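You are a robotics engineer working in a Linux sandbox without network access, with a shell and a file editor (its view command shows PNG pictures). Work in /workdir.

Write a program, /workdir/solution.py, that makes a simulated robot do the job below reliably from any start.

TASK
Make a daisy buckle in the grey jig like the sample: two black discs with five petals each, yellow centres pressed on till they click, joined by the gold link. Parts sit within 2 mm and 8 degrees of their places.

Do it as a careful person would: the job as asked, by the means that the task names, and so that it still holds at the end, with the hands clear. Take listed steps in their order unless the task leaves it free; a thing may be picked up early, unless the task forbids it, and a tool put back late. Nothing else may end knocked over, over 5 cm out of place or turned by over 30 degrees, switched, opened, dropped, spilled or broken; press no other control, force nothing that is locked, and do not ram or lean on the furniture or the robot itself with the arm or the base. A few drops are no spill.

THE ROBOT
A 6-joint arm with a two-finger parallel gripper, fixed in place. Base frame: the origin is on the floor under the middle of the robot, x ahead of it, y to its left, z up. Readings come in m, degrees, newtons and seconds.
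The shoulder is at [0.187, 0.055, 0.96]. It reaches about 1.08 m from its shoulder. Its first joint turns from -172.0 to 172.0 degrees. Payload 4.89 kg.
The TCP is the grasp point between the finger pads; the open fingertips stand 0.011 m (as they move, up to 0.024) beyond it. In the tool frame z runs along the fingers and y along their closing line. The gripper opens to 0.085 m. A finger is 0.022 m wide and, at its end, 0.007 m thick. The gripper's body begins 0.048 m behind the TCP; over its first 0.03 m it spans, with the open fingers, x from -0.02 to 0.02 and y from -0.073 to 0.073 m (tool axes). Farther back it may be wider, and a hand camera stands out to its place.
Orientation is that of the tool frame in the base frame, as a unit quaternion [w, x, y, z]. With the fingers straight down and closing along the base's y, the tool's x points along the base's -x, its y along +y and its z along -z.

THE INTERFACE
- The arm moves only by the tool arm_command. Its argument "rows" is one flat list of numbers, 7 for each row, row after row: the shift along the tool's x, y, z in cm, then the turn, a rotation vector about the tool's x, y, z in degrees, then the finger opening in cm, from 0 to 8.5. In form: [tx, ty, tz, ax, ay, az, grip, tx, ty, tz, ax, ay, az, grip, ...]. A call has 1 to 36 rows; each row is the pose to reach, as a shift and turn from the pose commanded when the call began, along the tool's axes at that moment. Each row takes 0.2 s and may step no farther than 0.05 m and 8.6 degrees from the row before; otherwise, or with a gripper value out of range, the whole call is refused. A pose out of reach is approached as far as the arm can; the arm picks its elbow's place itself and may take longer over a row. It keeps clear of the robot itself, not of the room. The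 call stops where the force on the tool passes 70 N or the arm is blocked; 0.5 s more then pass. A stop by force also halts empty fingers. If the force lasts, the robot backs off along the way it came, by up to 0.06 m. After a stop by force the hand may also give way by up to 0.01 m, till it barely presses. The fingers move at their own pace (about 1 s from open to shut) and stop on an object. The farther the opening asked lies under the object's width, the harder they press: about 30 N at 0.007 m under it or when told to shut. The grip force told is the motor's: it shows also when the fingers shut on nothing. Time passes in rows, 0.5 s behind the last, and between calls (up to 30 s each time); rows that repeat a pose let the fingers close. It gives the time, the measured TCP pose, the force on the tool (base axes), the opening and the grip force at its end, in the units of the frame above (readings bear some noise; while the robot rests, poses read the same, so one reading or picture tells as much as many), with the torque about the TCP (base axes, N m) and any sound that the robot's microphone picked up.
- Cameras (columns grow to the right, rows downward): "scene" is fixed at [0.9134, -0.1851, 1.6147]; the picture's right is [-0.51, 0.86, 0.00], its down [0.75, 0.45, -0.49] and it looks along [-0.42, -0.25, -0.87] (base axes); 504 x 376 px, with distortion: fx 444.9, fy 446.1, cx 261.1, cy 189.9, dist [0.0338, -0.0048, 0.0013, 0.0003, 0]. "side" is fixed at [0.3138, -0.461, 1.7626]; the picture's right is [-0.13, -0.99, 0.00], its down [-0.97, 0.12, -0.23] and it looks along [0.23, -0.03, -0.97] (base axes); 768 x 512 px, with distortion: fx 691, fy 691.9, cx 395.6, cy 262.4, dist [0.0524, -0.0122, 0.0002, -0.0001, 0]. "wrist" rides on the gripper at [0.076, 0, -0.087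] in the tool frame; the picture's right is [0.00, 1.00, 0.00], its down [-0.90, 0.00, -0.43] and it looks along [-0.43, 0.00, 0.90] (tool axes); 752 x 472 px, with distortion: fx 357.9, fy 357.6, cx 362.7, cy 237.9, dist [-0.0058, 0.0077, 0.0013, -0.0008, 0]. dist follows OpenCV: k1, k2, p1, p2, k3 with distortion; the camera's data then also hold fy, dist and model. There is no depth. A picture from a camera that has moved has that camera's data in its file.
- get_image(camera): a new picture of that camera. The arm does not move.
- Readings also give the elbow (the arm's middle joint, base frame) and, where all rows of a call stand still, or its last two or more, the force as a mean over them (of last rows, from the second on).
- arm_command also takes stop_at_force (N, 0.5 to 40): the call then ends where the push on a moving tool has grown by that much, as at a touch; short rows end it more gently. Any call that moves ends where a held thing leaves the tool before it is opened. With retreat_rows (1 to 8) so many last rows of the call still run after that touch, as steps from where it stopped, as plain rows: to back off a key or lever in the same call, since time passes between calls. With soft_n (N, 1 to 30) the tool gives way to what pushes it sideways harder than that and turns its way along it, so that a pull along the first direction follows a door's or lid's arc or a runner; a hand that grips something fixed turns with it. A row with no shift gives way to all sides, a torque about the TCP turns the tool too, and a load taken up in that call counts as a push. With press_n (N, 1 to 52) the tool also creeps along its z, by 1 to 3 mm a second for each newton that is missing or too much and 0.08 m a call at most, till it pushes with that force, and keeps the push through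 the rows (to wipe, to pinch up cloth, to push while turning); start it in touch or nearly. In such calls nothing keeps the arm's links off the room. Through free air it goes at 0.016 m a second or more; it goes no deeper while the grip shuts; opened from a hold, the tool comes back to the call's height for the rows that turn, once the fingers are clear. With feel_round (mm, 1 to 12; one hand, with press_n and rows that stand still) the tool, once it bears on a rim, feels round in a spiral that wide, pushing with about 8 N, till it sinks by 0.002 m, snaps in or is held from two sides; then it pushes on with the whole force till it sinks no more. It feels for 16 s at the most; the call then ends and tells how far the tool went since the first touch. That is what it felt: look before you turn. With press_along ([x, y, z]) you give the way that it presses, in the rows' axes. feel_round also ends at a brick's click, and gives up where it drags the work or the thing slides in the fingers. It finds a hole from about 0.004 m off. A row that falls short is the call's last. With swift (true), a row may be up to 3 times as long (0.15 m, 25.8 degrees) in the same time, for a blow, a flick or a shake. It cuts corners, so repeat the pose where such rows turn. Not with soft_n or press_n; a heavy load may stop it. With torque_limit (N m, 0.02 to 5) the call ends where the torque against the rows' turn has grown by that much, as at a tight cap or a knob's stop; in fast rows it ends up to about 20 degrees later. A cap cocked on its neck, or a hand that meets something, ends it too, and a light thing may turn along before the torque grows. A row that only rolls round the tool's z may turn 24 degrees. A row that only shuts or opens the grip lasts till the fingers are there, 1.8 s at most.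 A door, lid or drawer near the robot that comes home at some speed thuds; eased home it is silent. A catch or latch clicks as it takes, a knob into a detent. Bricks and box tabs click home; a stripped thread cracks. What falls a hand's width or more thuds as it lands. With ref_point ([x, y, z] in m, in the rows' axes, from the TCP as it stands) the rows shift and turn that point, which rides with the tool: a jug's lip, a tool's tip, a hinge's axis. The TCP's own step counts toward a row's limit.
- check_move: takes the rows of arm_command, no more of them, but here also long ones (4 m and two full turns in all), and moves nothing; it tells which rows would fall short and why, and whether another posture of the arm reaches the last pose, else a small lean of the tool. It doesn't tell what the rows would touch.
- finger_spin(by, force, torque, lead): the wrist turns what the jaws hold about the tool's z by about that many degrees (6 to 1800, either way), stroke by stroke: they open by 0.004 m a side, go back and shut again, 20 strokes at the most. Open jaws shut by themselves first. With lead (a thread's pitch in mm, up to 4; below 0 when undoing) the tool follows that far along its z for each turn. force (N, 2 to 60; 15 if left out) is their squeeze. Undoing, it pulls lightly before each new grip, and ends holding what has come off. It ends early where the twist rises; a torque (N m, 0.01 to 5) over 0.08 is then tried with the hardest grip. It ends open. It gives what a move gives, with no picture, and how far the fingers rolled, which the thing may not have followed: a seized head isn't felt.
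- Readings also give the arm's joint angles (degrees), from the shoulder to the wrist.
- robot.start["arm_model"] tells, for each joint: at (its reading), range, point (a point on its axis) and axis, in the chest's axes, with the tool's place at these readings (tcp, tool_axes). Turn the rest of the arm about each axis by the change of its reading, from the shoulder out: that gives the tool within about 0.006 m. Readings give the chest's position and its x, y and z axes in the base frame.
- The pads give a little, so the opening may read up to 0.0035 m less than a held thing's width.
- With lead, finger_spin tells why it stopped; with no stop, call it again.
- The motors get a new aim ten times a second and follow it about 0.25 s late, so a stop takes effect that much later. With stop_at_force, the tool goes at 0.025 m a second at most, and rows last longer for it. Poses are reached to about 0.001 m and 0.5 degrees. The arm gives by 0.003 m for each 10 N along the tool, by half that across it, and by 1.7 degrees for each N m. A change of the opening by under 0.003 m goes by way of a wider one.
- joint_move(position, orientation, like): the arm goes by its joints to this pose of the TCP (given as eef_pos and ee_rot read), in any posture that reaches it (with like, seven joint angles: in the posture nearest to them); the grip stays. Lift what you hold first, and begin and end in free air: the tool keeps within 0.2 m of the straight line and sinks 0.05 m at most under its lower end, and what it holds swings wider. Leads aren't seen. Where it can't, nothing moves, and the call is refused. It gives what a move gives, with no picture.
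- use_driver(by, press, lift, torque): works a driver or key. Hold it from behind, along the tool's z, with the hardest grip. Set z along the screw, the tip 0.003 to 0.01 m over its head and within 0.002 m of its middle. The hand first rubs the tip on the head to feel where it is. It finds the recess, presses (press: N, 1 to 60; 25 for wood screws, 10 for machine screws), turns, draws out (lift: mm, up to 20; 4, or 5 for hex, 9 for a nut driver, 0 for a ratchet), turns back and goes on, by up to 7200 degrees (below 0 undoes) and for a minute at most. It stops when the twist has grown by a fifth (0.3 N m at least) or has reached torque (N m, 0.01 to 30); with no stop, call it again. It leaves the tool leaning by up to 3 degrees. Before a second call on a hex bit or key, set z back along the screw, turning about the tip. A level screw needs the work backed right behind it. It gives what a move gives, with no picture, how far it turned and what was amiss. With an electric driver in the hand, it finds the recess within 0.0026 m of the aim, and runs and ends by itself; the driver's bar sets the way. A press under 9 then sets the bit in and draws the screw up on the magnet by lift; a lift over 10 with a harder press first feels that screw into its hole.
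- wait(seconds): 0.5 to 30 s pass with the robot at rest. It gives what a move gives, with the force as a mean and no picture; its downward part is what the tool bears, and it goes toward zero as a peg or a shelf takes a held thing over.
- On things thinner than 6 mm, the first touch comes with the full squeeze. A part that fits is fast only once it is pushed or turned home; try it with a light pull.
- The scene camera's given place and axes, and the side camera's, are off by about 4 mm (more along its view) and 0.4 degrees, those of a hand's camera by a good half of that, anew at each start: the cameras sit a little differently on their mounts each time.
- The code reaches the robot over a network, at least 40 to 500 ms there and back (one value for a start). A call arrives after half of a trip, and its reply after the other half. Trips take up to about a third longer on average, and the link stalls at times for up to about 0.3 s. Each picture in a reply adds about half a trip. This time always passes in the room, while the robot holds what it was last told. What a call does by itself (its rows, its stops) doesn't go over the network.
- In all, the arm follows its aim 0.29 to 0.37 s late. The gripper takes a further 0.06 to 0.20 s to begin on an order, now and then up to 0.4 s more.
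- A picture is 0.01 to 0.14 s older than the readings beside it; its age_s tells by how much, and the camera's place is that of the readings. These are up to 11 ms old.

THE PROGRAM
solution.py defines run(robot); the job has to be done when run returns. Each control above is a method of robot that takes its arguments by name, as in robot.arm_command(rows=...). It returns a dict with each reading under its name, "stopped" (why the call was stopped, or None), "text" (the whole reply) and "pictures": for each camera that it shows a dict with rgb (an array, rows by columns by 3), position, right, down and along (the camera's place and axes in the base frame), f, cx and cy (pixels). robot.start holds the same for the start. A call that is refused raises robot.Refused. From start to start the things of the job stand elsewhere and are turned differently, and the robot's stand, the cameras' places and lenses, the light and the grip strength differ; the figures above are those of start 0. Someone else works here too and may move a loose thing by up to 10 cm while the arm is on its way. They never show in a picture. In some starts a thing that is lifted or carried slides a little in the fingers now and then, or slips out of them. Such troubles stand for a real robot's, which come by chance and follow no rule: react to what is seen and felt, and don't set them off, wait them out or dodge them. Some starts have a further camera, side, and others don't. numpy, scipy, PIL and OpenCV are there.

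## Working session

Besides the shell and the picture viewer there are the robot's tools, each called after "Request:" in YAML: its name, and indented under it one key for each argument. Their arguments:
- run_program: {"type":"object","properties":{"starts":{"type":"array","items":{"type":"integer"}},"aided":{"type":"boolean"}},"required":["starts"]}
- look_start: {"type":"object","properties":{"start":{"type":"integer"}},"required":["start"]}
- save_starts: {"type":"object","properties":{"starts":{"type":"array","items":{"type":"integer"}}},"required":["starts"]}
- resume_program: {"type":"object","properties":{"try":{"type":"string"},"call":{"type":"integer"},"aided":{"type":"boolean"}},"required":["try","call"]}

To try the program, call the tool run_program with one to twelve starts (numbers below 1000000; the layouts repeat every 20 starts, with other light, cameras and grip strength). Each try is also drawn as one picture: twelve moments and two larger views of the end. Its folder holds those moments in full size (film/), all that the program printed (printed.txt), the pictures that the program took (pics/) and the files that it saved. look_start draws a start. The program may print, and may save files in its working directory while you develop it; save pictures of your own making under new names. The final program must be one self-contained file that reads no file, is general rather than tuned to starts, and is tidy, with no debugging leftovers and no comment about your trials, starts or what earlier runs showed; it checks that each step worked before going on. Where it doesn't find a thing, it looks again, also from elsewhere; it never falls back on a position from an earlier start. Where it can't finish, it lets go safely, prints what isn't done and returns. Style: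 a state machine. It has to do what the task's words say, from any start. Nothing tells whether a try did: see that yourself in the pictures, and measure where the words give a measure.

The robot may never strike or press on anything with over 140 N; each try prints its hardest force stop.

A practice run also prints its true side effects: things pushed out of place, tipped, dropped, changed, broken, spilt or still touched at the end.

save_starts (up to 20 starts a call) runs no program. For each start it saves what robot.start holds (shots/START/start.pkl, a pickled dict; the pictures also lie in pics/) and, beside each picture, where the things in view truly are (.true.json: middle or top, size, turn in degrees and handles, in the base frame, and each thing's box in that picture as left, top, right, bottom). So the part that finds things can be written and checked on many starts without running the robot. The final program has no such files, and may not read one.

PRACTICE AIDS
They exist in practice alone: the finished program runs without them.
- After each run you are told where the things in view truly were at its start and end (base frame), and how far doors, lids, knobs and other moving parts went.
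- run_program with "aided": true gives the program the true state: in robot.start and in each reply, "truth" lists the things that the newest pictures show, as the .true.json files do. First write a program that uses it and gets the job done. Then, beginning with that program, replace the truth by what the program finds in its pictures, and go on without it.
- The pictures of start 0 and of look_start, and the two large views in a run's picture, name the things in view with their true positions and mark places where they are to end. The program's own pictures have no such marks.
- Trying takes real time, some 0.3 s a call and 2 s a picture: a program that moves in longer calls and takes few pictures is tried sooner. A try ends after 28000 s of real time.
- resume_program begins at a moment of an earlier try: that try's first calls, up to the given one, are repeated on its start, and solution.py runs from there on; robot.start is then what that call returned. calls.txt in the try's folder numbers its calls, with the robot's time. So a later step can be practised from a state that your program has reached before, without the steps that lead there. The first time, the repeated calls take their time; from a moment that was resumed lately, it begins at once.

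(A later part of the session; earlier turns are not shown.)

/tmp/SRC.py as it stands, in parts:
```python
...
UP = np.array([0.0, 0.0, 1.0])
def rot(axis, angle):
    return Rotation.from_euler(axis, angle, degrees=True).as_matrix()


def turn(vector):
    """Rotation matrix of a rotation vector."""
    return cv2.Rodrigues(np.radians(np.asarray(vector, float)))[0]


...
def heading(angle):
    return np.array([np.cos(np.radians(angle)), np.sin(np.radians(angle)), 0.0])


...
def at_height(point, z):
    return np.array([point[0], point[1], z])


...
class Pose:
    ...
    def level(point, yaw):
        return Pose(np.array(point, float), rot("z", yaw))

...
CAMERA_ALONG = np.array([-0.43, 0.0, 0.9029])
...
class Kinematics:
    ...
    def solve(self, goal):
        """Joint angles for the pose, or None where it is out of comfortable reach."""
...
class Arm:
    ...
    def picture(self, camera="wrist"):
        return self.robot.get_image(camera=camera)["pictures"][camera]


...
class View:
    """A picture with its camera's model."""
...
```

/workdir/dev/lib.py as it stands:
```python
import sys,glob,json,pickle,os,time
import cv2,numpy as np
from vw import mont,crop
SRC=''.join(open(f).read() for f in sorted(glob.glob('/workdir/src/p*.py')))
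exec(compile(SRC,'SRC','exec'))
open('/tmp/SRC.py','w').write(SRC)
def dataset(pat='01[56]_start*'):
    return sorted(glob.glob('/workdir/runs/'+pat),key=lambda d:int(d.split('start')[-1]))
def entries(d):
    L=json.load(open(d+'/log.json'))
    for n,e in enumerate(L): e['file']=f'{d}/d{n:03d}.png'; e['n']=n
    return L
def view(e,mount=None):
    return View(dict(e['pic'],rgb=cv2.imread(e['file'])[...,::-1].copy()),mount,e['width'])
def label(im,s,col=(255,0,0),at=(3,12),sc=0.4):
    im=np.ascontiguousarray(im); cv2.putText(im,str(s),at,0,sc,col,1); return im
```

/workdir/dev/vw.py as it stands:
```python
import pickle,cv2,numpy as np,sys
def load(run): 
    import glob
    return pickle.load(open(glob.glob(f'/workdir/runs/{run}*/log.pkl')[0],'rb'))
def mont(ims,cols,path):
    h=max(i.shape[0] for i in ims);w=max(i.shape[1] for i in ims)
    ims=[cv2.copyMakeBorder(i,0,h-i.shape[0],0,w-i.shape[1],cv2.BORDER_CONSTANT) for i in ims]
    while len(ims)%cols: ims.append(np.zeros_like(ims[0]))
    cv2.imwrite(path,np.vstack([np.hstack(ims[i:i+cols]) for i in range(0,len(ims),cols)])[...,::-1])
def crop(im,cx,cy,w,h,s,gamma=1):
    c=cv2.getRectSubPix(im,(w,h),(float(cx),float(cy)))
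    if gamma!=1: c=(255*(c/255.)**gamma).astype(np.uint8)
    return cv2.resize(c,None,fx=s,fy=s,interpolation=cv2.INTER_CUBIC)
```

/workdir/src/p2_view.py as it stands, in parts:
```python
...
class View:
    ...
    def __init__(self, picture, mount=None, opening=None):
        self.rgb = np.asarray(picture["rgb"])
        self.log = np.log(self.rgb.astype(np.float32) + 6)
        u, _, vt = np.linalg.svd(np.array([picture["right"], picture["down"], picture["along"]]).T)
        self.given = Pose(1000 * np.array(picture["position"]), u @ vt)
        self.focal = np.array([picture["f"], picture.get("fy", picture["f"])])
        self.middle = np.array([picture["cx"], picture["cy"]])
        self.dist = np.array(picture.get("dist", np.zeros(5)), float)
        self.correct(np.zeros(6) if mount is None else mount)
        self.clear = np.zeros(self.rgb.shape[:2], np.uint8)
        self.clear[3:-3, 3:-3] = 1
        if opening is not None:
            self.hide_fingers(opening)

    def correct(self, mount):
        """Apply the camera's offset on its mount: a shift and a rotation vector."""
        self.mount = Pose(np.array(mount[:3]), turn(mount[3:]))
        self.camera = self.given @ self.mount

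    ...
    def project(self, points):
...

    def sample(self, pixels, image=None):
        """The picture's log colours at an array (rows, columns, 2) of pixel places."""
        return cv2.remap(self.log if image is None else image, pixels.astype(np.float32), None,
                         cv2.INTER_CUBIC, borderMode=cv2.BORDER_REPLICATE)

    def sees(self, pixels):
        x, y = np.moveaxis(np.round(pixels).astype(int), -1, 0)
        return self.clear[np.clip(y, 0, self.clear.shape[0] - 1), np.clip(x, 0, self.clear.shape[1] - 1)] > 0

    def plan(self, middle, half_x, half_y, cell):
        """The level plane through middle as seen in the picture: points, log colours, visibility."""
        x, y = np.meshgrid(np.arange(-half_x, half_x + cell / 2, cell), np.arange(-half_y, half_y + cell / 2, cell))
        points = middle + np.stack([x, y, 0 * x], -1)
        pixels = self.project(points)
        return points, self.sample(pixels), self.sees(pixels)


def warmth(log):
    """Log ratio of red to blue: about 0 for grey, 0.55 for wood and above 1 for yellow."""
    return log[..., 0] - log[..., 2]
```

View /workdir/v/a.png

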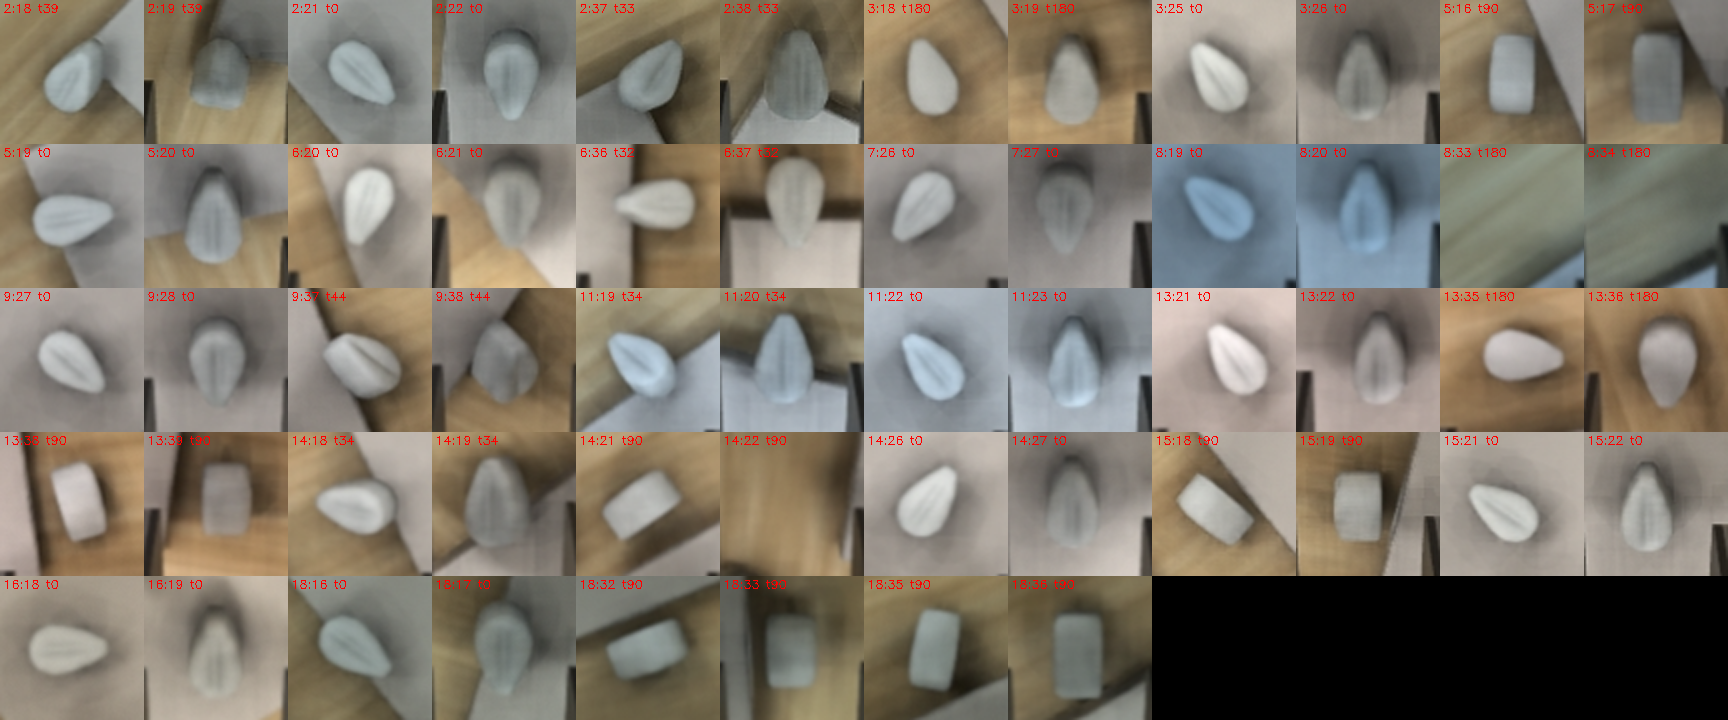

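```bash
cd /workdir; python3 - <<'E'
s=open('src/p2_view.py').read()
s=s.replace('''        self.rgb = np.asarray(picture["rgb"])
        self.log = np.log(self.rgb.astype(np.float32) + 6)
''','''        self.rgb = np.asarray(picture["rgb"], np.float32)
''')
s=s.replace('''    def sample(self, pixels, image=None):
        """The picture's log colours at an array (rows, columns, 2) of pixel places."""
        return cv2.remap(self.log if image is None else image, pixels.astype(np.float32), None,
                         cv2.INTER_CUBIC, borderMode=cv2.BORDER_REPLICATE)
''','''    def sample(self, pixels):
        """The colours at an array (rows, columns, 2) of pixel places."""
        colours = cv2.remap(self.rgb, pixels.astype(np.float32), None, cv2.INTER_CUBIC,
                            borderMode=cv2.BORDER_REPLICATE)
        return np.maximum(colours, 0) + 6
''')
s=s.replace("points, log colours, visibility","points, colours, visibility")
s=s[:s.index("def warmth")]+'''def warmth(colours):
    """Log ratio of red to blue: grey lies about 0.5 under the wood's, yellow as much above it."""
    return np.log(colours[..., 0] / colours[..., 2])


# ---------------------------------------------------------------- edge models

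class Drawing:
    """Level edges of a thing, as points with the direction in which the thing ends there."""

    def __init__(self, *curves):
        self.points = np.vstack([points for points, _ in curves])
        self.outward = np.vstack([outward for _, outward in curves])

    def edges(self, pose, view):
        pixels = view.project(pose(self.points))
        along = view.project(pose(self.points + 0.1 * np.cross(UP, self.outward))) - pixels
        return self.points, unit(along)[:, ::-1] * [-1, 1]


class Solid:
    """A convex thing, whose edge in a picture is its silhouette."""

    def __init__(self, corners):
        self.corners = np.array(corners, float)

    def edges(self, pose, view, count=48):
        pixels = view.project(pose(self.corners)).astype(np.float32)
        ring = cv2.convexHull(pixels, returnPoints=False)[:, 0]
        ring = np.r_[ring, ring[0]]
        sides = np.diff(pixels[ring], axis=0)
        ends = np.r_[0, np.cumsum(np.linalg.norm(sides, axis=1))]
        places = (np.arange(count) + 0.5) * ends[-1] / count
        points = np.stack([np.interp(places, ends, self.corners[ring, k]) for k in range(3)], 1)
        return points, unit(sides[np.searchsorted(ends, places) - 1])[:, ::-1] * [1, -1]

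    def resting(self, point, R, floor):
        """The pose over the point in which the thing touches the floor."""
        return Pose(at_height(point, floor - (self.corners @ R[2]).min()), R)


def unit(vectors):
    return vectors / np.maximum(np.linalg.norm(vectors, axis=-1, keepdims=True), 1e-9)


def arc(middle, radius, z, start=0.0, end=360.0, count=24):
    outward = np.array([heading(a) for a in start + (np.arange(count) + 0.5) * (end - start) / count])
    return at_height(middle, z) + radius * outward, outward


def lines(corners, z, pitch, closed=True):
    """Edges along a polygon whose corners run counter-clockwise."""
    corners = np.array([at_height(corner, z) for corner in corners])
    points, outward = [], []
    for a, b in zip(corners if closed else corners[:-1], np.roll(corners, -1, 0)):
        count = max(1, int(np.linalg.norm(b - a) / pitch))
        points += [a + (b - a) * (k + 0.5) / count for k in range(count)]
        outward += [unit(np.cross(b - a, UP))] * count
    return np.array(points), np.array(outward)


def rectangle(half_x, half_y):
    return [(half_x, half_y), (-half_x, half_y), (-half_x, -half_y), (half_x, -half_y)]


def find_edges(view, pixels, normals, reach):
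    """For each expected edge: how many pixels along its normal the edge lies, and its contrast."""
    steps = np.arange(-reach - 1.5, reach + 1.6, 0.5)
    across = pixels[:, None] + steps[:, None] * normals[:, None]
    along = normals[:, None, ::-1] * [1, -1]
    profile = sum(view.sample(across + k * along) for k in (-1, 0, 1))
    slope = np.linalg.norm((profile[:, 4:] - profile[:, :-4]) / (profile.mean(1, keepdims=True)), axis=2)
    steps = steps[3:-3]
    before, peak, after = slope[:, :-2], slope[:, 1:-1], slope[:, 2:]
    merit = np.where((peak >= before) & (peak >= after), peak, 0) / (1 + (steps / reach) ** 2)
    best = np.arange(len(pixels)), merit.argmax(1)
    before, peak, after = before[best], peak[best], after[best]
    offsets = steps[best[1]] + 0.25 * np.clip((after - before) / (2 * peak - before - after + 1e-6), -1, 1)
    return offsets, peak * (merit[best] > 0)


@dataclass
class Fit:
    pose: Pose
    score: float     # the share of the visible edges that the pictures bear out
    seen: float      # the share of the edges that was visible
    mount: np.ndarray = None


LEVEL = (20, 20, 0, 0, 0, 20)
FREE = (5, 5, 5, 20, 20, 20)


def fit(model, pose, views, freedom=LEVEL, reaches=(4, 2, 1.5), mount=None):
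    """Bring the model's edges onto those in the pictures.

    freedom tells how far the pose may shift along and turn about the base's axes.
    With mount, the camera's offset on its mount is fitted too."""
    spread = np.array(freedom, float) if mount is None else np.r_[freedom, 3, 3, 3, 0.4, 0.4, 0.4]
    free = np.flatnonzero(spread)
    start = pose

    def apply(values):
        change = np.zeros(12)
        change[free] = values
        if mount is not None:
            for view in views:
                view.correct(mount + change[6:])
        return Pose(start.p + change[:3], turn(change[3:6]) @ start.R), change[6:]

    def observe(reach):
        found = []
        for view in views:
            points, normals = model.edges(pose, view)
            pixels = view.project(pose(points))
            offsets, contrast = find_edges(view, pixels, normals, reach)
            visible = view.sees(pixels + 2 * normals) & view.sees(pixels - 2 * normals)
            found.append((view, points, normals, ((pixels * normals).sum(1) + offsets), visible,
                          visible * np.minimum(contrast / 0.15, 1)))
        return found

    def misfit(values):
        trial, _ = apply(values)
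        return np.concatenate([(view.project(trial(points)) * normals).sum(1) - place
                               for view, points, normals, place, _, _ in found])

    values = np.zeros(len(free))
    for reach in reaches:
        found = observe(reach)
        trust = np.concatenate([entry[5] for entry in found])
        error = misfit(values)
        jacobian = np.array([(misfit(values + 0.01 * e) - error) / 0.01 for e in np.eye(len(free))]).T
        step = np.zeros(len(free))
        for scale in np.geomspace(reach, 0.4, 6):
            weighted = jacobian.T * trust / (1 + ((error + jacobian @ step) / scale) ** 2)
            step = -np.linalg.solve(weighted @ jacobian + np.diag(spread[free] ** -2.0),
                                    weighted @ error + values / spread[free] ** 2)
        values = values + step
        pose, change = apply(values)
    found = observe(2)
    trust, visible = (np.concatenate([entry[k] for entry in found]) for k in (5, 4))
    score = (trust / (1 + (misfit(values) / 0.7) ** 2)).sum() / max(visible.sum(), 1)
    return Fit(pose, float(score), float(visible.mean()), None if mount is None else mount + change)
'''
open('src/p2_view.py','w').write(s)
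E
cat >> dev/lib.py <<'E'
def u8(im): return np.clip(im,0,255).astype(np.uint8)
def overlay(v,model,pose,s=3,size=None,gamma=0.8):
    P,n=model.edges(pose,v); uv=v.project(pose(P)); c=np.round((uv.min(0)+uv.max(0))/2)
    w,h=size if size else (np.ptp(uv,axis=0)+20).astype(int)
    im=crop(u8(v.rgb),*c,int(w),int(h),s,gamma)
    for q,m,ok in zip((uv-c+[w/2,h/2])*s-0.5,n,v.sees(uv)): cv2.line(im,tuple(np.round(q).astype(int)),tuple(np.round(q+2*m).astype(int)),(255,0,0) if ok else (0,0,255),1)
    return im
E
cat > /tmp/cal.py <<'E'
import sys; sys.path.insert(0,'/workdir/dev')
from lib import *
np.set_printoptions(precision=2,suppress=True,linewidth=160)
R=Drawing(lines(rectangle(85,42),11,5))
RP=Drawing(lines(rectangle(85,42),11,5),arc((43,0),29.7,11,-160,160),arc((-43,0),29.7,11,20,340))
RS=Drawing(lines(rectangle(85,42),11,5),arc((0,31),3.3,11.4,count=12),arc((0,-31),3.3,11.4,count=12))
M={}
for d in dataset():
    L=entries(d); V=[view(e) for e in L if e['name']=='jig']; J=Pose.level(at_height(L[0]['J'],750),90)
    for m in (RP,RS,R):
        f=fit(m,J,V,reaches=(14,10,6,4),mount=np.zeros(6)); f=fit(m,f.pose,V,reaches=(3,2,1.5),mount=f.mount)
        print(d[-7:],len(V),f.pose.p[:2],round(f.pose.yaw,2),round(f.score,2),f.mount)
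    M[d]=(f.mount,f.pose.p,f.pose.yaw)
pickle.dump(M,open('/tmp/mounts.pkl','wb'))
mont([overlay(v,RP,f.pose,2) for v in V[:2]]+[overlay(v,RS,f.pose,2) for v in V[2:4]],2,'/workdir/v/a.png')
E
python3 /tmp/cal.py
```

```text
_start2 6 [ 584.62 -509.87] 89.83 0.84 [-0.77 -1.36 -2.   -0.12 -0.15  0.43]
_start2 6 [ 594.39 -503.31] 91.3 0.29 [ -2.88   0.66 -20.07   0.5    0.16  -0.21]
_start2 6 [ 588.78 -499.99] 89.38 0.49 [ -1.41  -1.51 -26.95   0.19   0.01   0.93]
_start3 6 [ 634.92 -409.61] 89.69 0.86 [ 1.96 -1.21 -3.72 -0.07 -0.    0.03]
_start3 6 [ 634.92 -409.58] 89.66 0.84 [ 2.   -1.19 -3.85 -0.05 -0.02  0.07]
_start3 6 [ 634.91 -409.59] 89.69 0.87 [ 1.94 -1.1  -3.86 -0.03 -0.    0.04]
_start5 6 [ 685.05 -409.23] 89.95 0.89 [ 1.29 -0.97  4.91 -0.2  -0.21  0.13]
_start5 6 [ 685.05 -409.24] 89.93 0.86 [ 1.35 -0.92  4.8  -0.18 -0.23  0.15]
_start5 6 [ 685.05 -409.24] 89.95 0.9 [ 1.3  -0.89  4.79 -0.17 -0.21  0.13]
_start6 6 [ 584.98 -359.06] 90.19 0.85 [-1.93  1.94  0.16 -0.2   0.2  -0.4 ]
_start6 6 [ 585.   -359.08] 90.21 0.84 [-1.95  2.02  0.05 -0.18  0.2  -0.42]
_start6 6 [ 584.98 -359.07] 90.21 0.88 [-1.97  2.02  0.05 -0.18  0.2  -0.42]
_start7 6 [ 734.89 -560.32] 89.94 0.88 [ 2.08  2.37  0.98  0.12  0.21 -0.2 ]
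_start7 6 [ 734.89 -560.33] 89.92 0.86 [ 2.1   2.33  0.92  0.12  0.21 -0.17]
_start7 6 [ 734.89 -560.32] 89.92 0.9 [ 2.07  2.43  0.88  0.14  0.21 -0.18]
_start8 6 [ 637.19 -556.52] 89.94 0.35 [-6.38 -1.41  1.74  0.1   0.79  0.29]
_start8 6 [ 638.9  -554.14] 89.76 0.33 [-9.67 -4.65  0.89 -0.21  1.    0.4 ]
_start8 6 [ 639.49 -553.54] 89.54 0.36 [-11.32  -5.13   0.85  -0.15   1.22   0.72]
_start9 5 [ 748.06 -559.54] 90.18 0.31 [-0.83 -0.76 -2.52 -0.04  0.12  0.06]
_start9 5 [ 749.07 -559.52] 89.81 0.35 [-0.25 -0.98 -2.5  -0.09 -0.01  0.25]
_start9 5 [ 748.37 -559.53] 90.04 0.38 [-0.53 -0.81 -2.5  -0.05  0.06  0.11]
start11 6 [ 635.39 -460.29] 89.89 0.89 [ 0.79  0.52 -2.65  0.23  0.09  0.14]
start11 6 [ 635.38 -460.29] 89.83 0.86 [ 0.89  0.59 -2.77  0.25  0.06  0.2 ]
start11 6 [ 635.38 -460.28] 89.82 0.9 [ 0.87  0.61 -2.79  0.25  0.07  0.21]
start13 6 [ 685.41 -409.22] 90.14 0.85 [-1.82  0.9  -0.92  0.08 -0.05 -0.19]
start13 6 [ 685.41 -409.24] 90.22 0.86 [-1.92  0.99 -1.02  0.11 -0.03 -0.27]
start13 6 [ 685.4  -409.23] 90.2 0.88 [-1.89  0.91 -1.01  0.08 -0.03 -0.25]
start14 6 [ 735.06 -410.17] 90.09 0.72 [ 1.1   0.72 -1.25  0.04 -0.04 -0.08]
start14 6 [ 735.03 -410.15] 90.08 0.71 [ 1.23  0.61 -1.23  0.01 -0.07 -0.05]
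start14 6 [ 735.   -410.15] 90.08 0.74 [ 1.23  0.42 -1.19 -0.03 -0.06 -0.06]
start15 6 [ 684.78 -560.26] 89.54 0.88 [ 2.96 -1.81 -4.86 -0.12 -0.32  0.31]
start15 6 [ 684.79 -560.27] 89.53 0.88 [ 3.09 -1.83 -4.99 -0.12 -0.35  0.31]
start15 6 [ 684.78 -560.27] 89.58 0.91 [ 3.01 -1.82 -5.01 -0.12 -0.33  0.27]
start16 6 [ 584.92 -510.19] 90.19 0.83 [-0.83 -0.19  1.19 -0.03  0.32 -0.2 ]
start16 6 [ 584.92 -510.21] 90.22 0.83 [-0.78 -0.21  1.11 -0.03  0.31 -0.22]
start16 6 [ 584.93 -510.18] 90.22 0.86 [-0.84 -0.12  1.09 -0.01  0.32 -0.22]
start18 6 [ 534.77 -410.09] 89.72 0.87 [ 0.89 -0.52  1.96  0.04 -0.27  0.37]
start18 6 [ 534.77 -410.07] 89.69 0.86 [ 0.98 -0.44  1.85  0.07 -0.3   0.4 ]
start18 6 [ 534.77 -410.08] 89.7 0.9 [ 0.94 -0.46  1.85  0.06 -0.28  0.38]
start19 6 [ 634.62 -410.56] 89.93 0.89 [ 1.82  0.52 -5.01 -0.17  0.06  0.05]
start19 6 [ 634.61 -410.56] 89.88 0.87 [ 1.97  0.46 -5.1  -0.17  0.02  0.09]
start19 6 [ 634.62 -410.57] 89.9 0.91 [ 1.91  0.48 -5.11 -0.17  0.04  0.08]
```

```bash
cd /workdir; cat > /tmp/b.py <<'E'
import sys; sys.path.insert(0,'/workdir/dev')
from lib import *
np.set_printoptions(precision=2,suppress=True,linewidth=160)
for d in dataset():
    L=entries(d); A=[];b=[];rv=[]
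    for e in L:
        R=np.array(e['R']); c=1000*np.array(e['pic']['position']); C=np.array([e['pic'][k] for k in('right','down','along')]).T
        A.append(np.c_[np.eye(3),R]); b.append(c-e['p'])
        on=np.array([[0,1,0],np.cross(CAMERA_ALONG,[0,1,0]),CAMERA_ALONG]).T
        rv.append(Rotation.from_matrix(on.T@R.T@C).as_rotvec(degrees=True))
    A=np.vstack(A);b=np.concatenate(b); x=np.linalg.lstsq(A,b,rcond=None)[0]
    print(d[-7:],x[:3],x[3:],(A@x-b).reshape(-1,3).std(0),np.mean(rv,0),np.std(rv,0))
E
python3 /tmp/b.py
```

```text
_start2 [-0.46 -0.1  -0.  ] [ 75.69  -0.04 -86.98] [0.2  0.24 0.24] [ 0.   -0.01 -0.02] [0.04 0.06 0.05]
_start3 [-0.24  0.21  0.26] [ 75.68  -0.04 -86.74] [0.21 0.2  0.24] [-0.02 -0.    0.07] [0.05 0.08 0.09]
_start5 [-0.27  0.37  0.06] [ 75.65  -0.05 -86.99] [0.19 0.18 0.17] [-0.04  0.03 -0.03] [0.05 0.05 0.05]
_start6 [-0.29  0.37  0.23] [ 75.68  -0.01 -86.81] [0.17 0.16 0.16] [-0.02  0.07  0.04] [0.07 0.05 0.05]
_start7 [-0.1  -0.39  0.52] [ 75.63   0.02 -86.59] [0.22 0.27 0.21] [ 0.01 -0.04 -0.02] [0.07 0.06 0.08]
_start8 [-0.5  -0.06  0.04] [ 75.62  -0.1  -87.02] [0.16 0.21 0.17] [ 0.02  0.01 -0.1 ] [0.05 0.06 0.06]
_start9 [ 0.31 -0.02 -0.17] [ 75.67   0.07 -87.2 ] [0.2 0.2 0.2] [-0.01 -0.01  0.08] [0.07 0.08 0.06]
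start11 [ 0.11 -0.36  0.1 ] [ 75.65  -0.07 -87.  ] [0.19 0.21 0.2 ] [-0.03 -0.01 -0.05] [0.06 0.06 0.05]
start13 [ 0.36  0.28 -0.01] [ 75.63   0.06 -87.06] [0.24 0.19 0.26] [ 0.07  0.01 -0.06] [0.1  0.06 0.07]
start14 [ 0.24 -0.33  0.07] [ 75.76  -0.05 -87.  ] [0.18 0.19 0.15] [ 0.01 -0.02 -0.09] [0.06 0.06 0.05]
start15 [-0.41 -0.3   0.07] [ 75.59   0.   -86.94] [0.2  0.25 0.25] [ 0.   -0.05  0.04] [0.06 0.08 0.1 ]
start16 [ 0.25 -0.27  0.13] [ 75.69  -0.06 -86.87] [0.19 0.25 0.24] [ 0.02 -0.01 -0.06] [0.08 0.07 0.07]
start18 [-0.32 -0.39 -0.1 ] [ 75.7    0.08 -87.13] [0.17 0.18 0.28] [ 0.01 -0.01  0.04] [0.04 0.05 0.06]
start19 [-0.38 -0.3   0.33] [ 75.56  -0.12 -86.64] [0.19 0.28 0.17] [-0.06  0.01 -0.07] [0.06 0.08 0.07]
```

```bash
cd /workdir; cat > /tmp/mesh.py <<'E'
import sys; sys.path.insert(0,'/workdir/dev')
from lib import *
from vw import load
from scipy.optimize import minimize
np.set_printoptions(precision=2,suppress=True,linewidth=160)
half=np.array([(-8.8,1.5),(-5,3.6),(-0.3,5.3),(4,5.9),(7.4,4.5),(9.2,1.8)])
ring=np.vstack([half*[1,-1],half[::-1]])
def petal(h,s,c,top=10): return Solid(np.vstack([np.c_[ring,np.full(12,-5)],np.c_[ring,np.full(12,h-5)],np.c_[(ring-[c,0])*s+[c,0],np.full(12,top-5)]]))
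L=load('005'); m=np.array([-2.38,0.08,-0.73,-0.174,0.05,-0.087])
Vf=[View(e['pic'],m,85) for e in L[:6]]; Vs=[View(e['pic'],m,85) for e in L[6:12]]; Vc=[View(e['pic'],m,85) for e in L[12:18]]
for k in (0,6,12): print([t for t in L[k]['truth'] if t['tilt']])
S=petal(8,0.55,1)
pf=fit(S,Pose(np.array([702,-76,755.]),rot('z',-170)@rot('x',180)),Vf,FREE); 
best=max((fit(S,Pose(np.array([579,-338,755.]),rot('z',y)@rot('x',r)),Vs,FREE,(5,3,2,1.5)) for y in range(0,360,45) for r in (90,-90)),key=lambda f:f.score)
print(pf.score,best.score,best.pose.p,best.pose.R)
pf=max((fit(S,Pose(np.array([535,-106,755.]) if k else np.array([702,-76,755.]),rot('z',y)@rot('x',180)),Vf,FREE,(5,3,2,1.5)) for y in range(0,360,45) for k in (0,1)),key=lambda f:f.score)
print(pf.score,pf.pose.p)
for h in (6.5,7.5,8,8.5,9):
  print(h,[ (s,c,round(fit(petal(h,s,c),best.pose,Vs,FREE,(2,1.5)).score,3),round(fit(petal(h,s,c),pf.pose,Vf,FREE,(2,1.5)).score,3)) for s,c in ((.4,0),(.6,0),(.6,2),(.8,0),(.8,2))])
def cen(h,r): return Solid(np.vstack([arc((0,0),6.5,-6)[0],arc((0,0),6.5,h-6)[0],arc((0,0),r,6)[0]]))
C=cen(9.5,4.5)
pc=max((fit(C,Pose(np.array([658,-300,756.]),rot('z',y)@rot('y',90)),Vc,FREE,(5,3,2,1.5)) for y in range(0,360,45)),key=lambda f:f.score)
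for h in (8,9,10,11): print(h,[(r,round(fit(cen(h,r),pc.pose,Vc,FREE,(2,1.5)).score,3)) for r in (3.5,4.2,5,5.7)])
mont([overlay(v,S,best.pose,4,(70,70)) for v in Vs]+[overlay(v,S,pf.pose,4,(70,70)) for v in Vf]+[overlay(v,C,pc.pose,4,(70,70)) for v in Vc],6,'/workdir/v/a.png')
E
python3 /tmp/mesh.py
```

```text
[{'name': 'white petal', 'centre': [0.535, -0.106, 0.755], 'size': [0.018, 0.012, 0.01], 'yaw': -106.0, 'tilt': 180, 'foot_top_z': [0.75, 0.76]}, {'name': 'white petal', 'centre': [0.702, -0.076, 0.755], 'size': [0.018, 0.012, 0.01], 'yaw': -170.0, 'tilt': 90, 'foot_top_z': [0.747, 0.764]}, {'name': 'yellow daisy centre', 'centre': [0.658, -0.3, 0.756], 'size': [0.013, 0.013, 0.012], 'yaw': 48.0, 'tilt': 90, 'foot_top_z': [0.748, 0.764]}]
[{'name': 'white petal', 'centre': [0.535, -0.106, 0.755], 'size': [0.018, 0.012, 0.01], 'yaw': -106.0, 'tilt': 180, 'foot_top_z': [0.75, 0.76]}, {'name': 'white petal', 'centre': [0.702, -0.076, 0.755], 'size': [0.018, 0.012, 0.01], 'yaw': -170.0, 'tilt': 90, 'foot_top_z': [0.747, 0.764]}, {'name': 'yellow daisy centre', 'centre': [0.658, -0.3, 0.756], 'size': [0.013, 0.013, 0.012], 'yaw': 48.0, 'tilt': 90, 'foot_top_z': [0.748, 0.764]}]
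[{'name': 'white petal', 'centre': [0.535, -0.106, 0.755], 'size': [0.018, 0.012, 0.01], 'yaw': -106.0, 'tilt': 180, 'foot_top_z': [0.75, 0.76]}, {'name': 'white petal', 'centre': [0.702, -0.076, 0.755], 'size': [0.018, 0.012, 0.01], 'yaw': -170.0, 'tilt': 90, 'foot_top_z': [0.747, 0.764]}, {'name': 'yellow daisy centre', 'centre': [0.658, -0.3, 0.756], 'size': [0.013, 0.013, 0.012], 'yaw': 48.0, 'tilt': 90, 'foot_top_z': [0.748, 0.764]}]
0.4920849880260925 0.8258129304832037 [ 579.3  -338.3   754.97] [[-0.16 -0.12  0.98]
 [ 0.96 -0.24  0.13]
 [ 0.22  0.96  0.15]]
0.6238353420419833 [ 535.06 -105.13  754.34]
6.5 [(0.4, 0, 0.826, 0.637), (0.6, 0, 0.817, 0.626), (0.6, 2, 0.819, 0.616), (0.8, 0, 0.809, 0.601), (0.8, 2, 0.814, 0.601)]
7.5 [(0.4, 0, 0.832, 0.615), (0.6, 0, 0.814, 0.615), (0.6, 2, 0.837, 0.618), (0.8, 0, 0.819, 0.623), (0.8, 2, 0.82, 0.622)]
8 [(0.4, 0, 0.825, 0.62), (0.6, 0, 0.816, 0.62), (0.6, 2, 0.825, 0.62), (0.8, 0, 0.819, 0.617), (0.8, 2, 0.82, 0.613)]
8.5 [(0.4, 0, 0.825, 0.61), (0.6, 0, 0.825, 0.61), (0.6, 2, 0.825, 0.61), (0.8, 0, 0.823, 0.611), (0.8, 2, 0.824, 0.609)]
9 [(0.4, 0, 0.823, 0.589), (0.6, 0, 0.823, 0.589), (0.6, 2, 0.823, 0.589), (0.8, 0, 0.817, 0.589), (0.8, 2, 0.83, 0.589)]
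8 [(3.5, 0.586), (4.2, 0.597), (5, 0.57), (5.7, 0.521)]
9 [(3.5, 0.625), (4.2, 0.63), (5, 0.57), (5.7, 0.502)]
10 [(3.5, 0.634), (4.2, 0.612), (5, 0.537), (5.7, 0.471)]
11 [(3.5, 0.512), (4.2, 0.503), (5, 0.479), (5.7, 0.474)]
```

View /workdir/v/a.png

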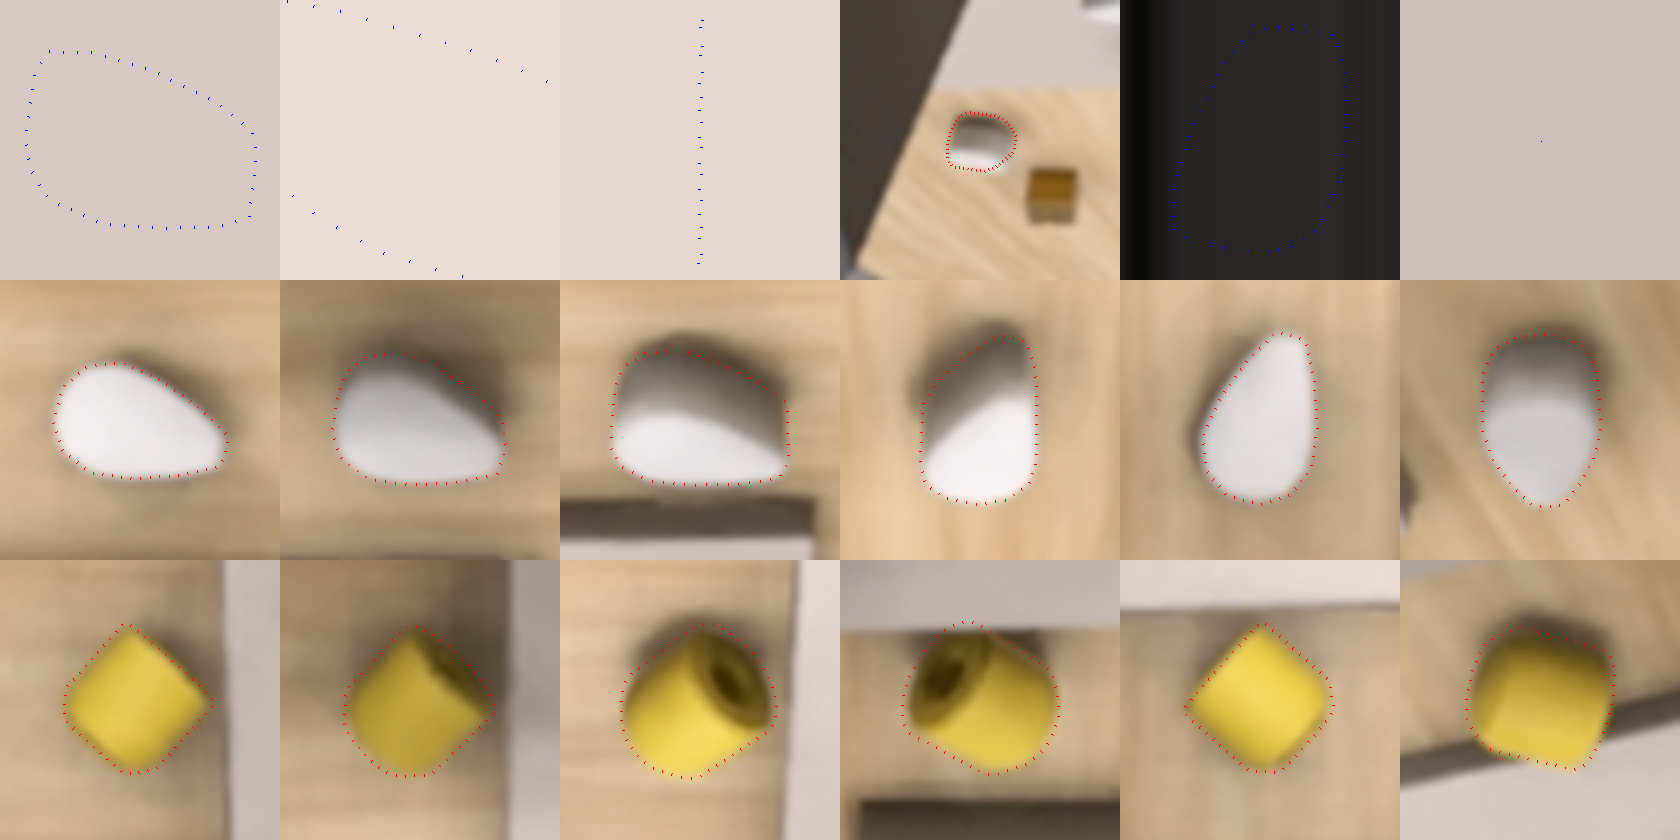

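```bash
cd /workdir; cat > /tmp/mesh.py <<'E'
import sys; sys.path.insert(0,'/workdir/dev')
from lib import *
from vw import load
from scipy.optimize import minimize
np.set_printoptions(precision=2,suppress=True,linewidth=160)
half=np.array([(-8.8,1.5),(-5,3.6),(-0.3,5.3),(4,5.9),(7.4,4.5),(9.2,1.8)])
def petal(h,s,c,top=10,half=half):
    ring=np.vstack([half*[1,-1],half[::-1]])
    return Solid(np.vstack([np.c_[ring,np.full(12,-5)],np.c_[ring,np.full(12,h-5)],np.c_[(ring-[c,0])*s+[c,0],np.full(12,top-5)]]))
L=load('005'); m=np.array([-2.38,0.08,-0.73,-0.174,0.05,-0.087])
Vf=[View(e['pic'],m,85) for e in L[:6]]; Vs=[View(e['pic'],m,85) for e in L[6:12]]; Vc=[View(e['pic'],m,85) for e in L[12:18]]
L=load('004'); m=np.array([1.38,2.71,-1.25,-0.172,-0.135,-0.033]); Vu=[View(e['pic'],m,85) for e in L[9:13]];Vcu=[View(e['pic'],m,85) for e in L[13:17]]
S=petal(8,0.55,1)
c=sorted((fit(S,Pose(np.array([702,-76,755.]),rot('z',y)@rot('x',r)),Vs,FREE,(5,3,2,1.5)) for y in (-170,10) for r in (90,-90)),key=lambda f:-f.score); best=c[0]
print([round(f.score,3) for f in c],best.pose.p,best.pose.R)
pf=fit(S,Pose(np.array([535,-106,755.]),rot('z',-106)@rot('x',180)),Vf,(5,5,5,0,0,20),(5,3,2,1.5)); print(pf.score,pf.pose.p)
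pu=fit(S,Pose(np.array([554,-378,755.]),rot('z',41)),Vu,(5,5,5,0,0,20),(5,3,2,1.5)); print(pu.score,pu.pose.p)
def sc(S): return [round(fit(S,best.pose,Vs,FREE,(2,1.5)).score,3),round(fit(S,pf.pose,Vf,(5,5,5,0,0,20),(2,1.5)).score,3),round(fit(S,pu.pose,Vu,(5,5,5,0,0,20),(2,1.5)).score,3)]
f=lambda x:-np.sum(sc(petal(*x[:4],half*x[4:6])))
o=minimize(f,[8,.55,1,10,1,1],method='Nelder-Mead',options=dict(maxfev=250,initial_simplex=np.array([8,.55,1,10,1,1])+np.vstack([np.zeros(6),np.diag([.7,.15,2,-.4,-.03,-.03])]))); print(o.x,sc(S)); S=petal(*o.x[:4],half*o.x[4:6]); print(sc(S))
best=fit(S,best.pose,Vs,FREE);print(best.pose.p,best.pose.R); pu=fit(S,pu.pose,Vu,(5,5,5,0,0,20)); print(pu.pose.p)
def cen(h,r,R=6.5,t=12): return Solid(np.vstack([arc((0,0),R,-6)[0],arc((0,0),R,h-6)[0],arc((0,0),r,t-6)[0]]))
C=cen(9.5,4)
pc=max((fit(C,Pose(np.array([658,-300,756.]),rot('z',y)@rot('y',90)),Vc,FREE,(5,3,2,1.5)) for y in range(0,360,45)),key=lambda f:f.score)
pk=fit(C,Pose.level([628,-348,756.],0),Vcu,(5,5,5,0,0,0))
f=lambda x:-fit(cen(*x),pc.pose,Vc,FREE,(2,1.5)).score-fit(cen(*x),pk.pose,Vcu,(5,5,5,0,0,0),(2,1.5)).score
o=minimize(f,[9.5,4,6.4,12],method='Nelder-Mead',options=dict(maxfev=150)); print(o.x,o.fun); C=cen(*o.x); pc=fit(C,pc.pose,Vc,FREE); pk=fit(C,pk.pose,Vcu,(5,5,5,0,0,0)); print(pc.pose.p,pk.pose.p)
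mont([overlay(v,S,best.pose,4,(70,70)) for v in Vs]+[overlay(v,S,pu.pose,4,(70,70)) for v in Vu]+[overlay(v,C,pk.pose,4,(70,70)) for v in Vcu[:2]],6,'/workdir/v/a.png')
E
python3 /tmp/mesh.py
```

```text
[0.576, 0.559, 0.544, 0.538] [701.69 -76.36 754.55] [[ 0.9  -0.39 -0.17]
 [ 0.15 -0.1   0.98]
 [-0.4  -0.92 -0.03]]
0.6114067136840982 [ 535.01 -105.17  754.3 ]
0.7283464062873941 [ 554.26 -378.09  755.31]
[8.17 0.65 0.57 9.83 0.99 0.99] [0.583, 0.609, 0.728]
[0.619, 0.614, 0.747]
[701.76 -76.35 754.31] [[ 0.91 -0.38 -0.17]
 [ 0.15 -0.09  0.98]
 [-0.39 -0.92 -0.03]]
[ 554.29 -378.08  755.26]
[ 9.2   4.17  6.35 11.83] -1.583067135066678
[ 658.42 -299.43  756.52] [ 628.57 -348.6   756.05]
```

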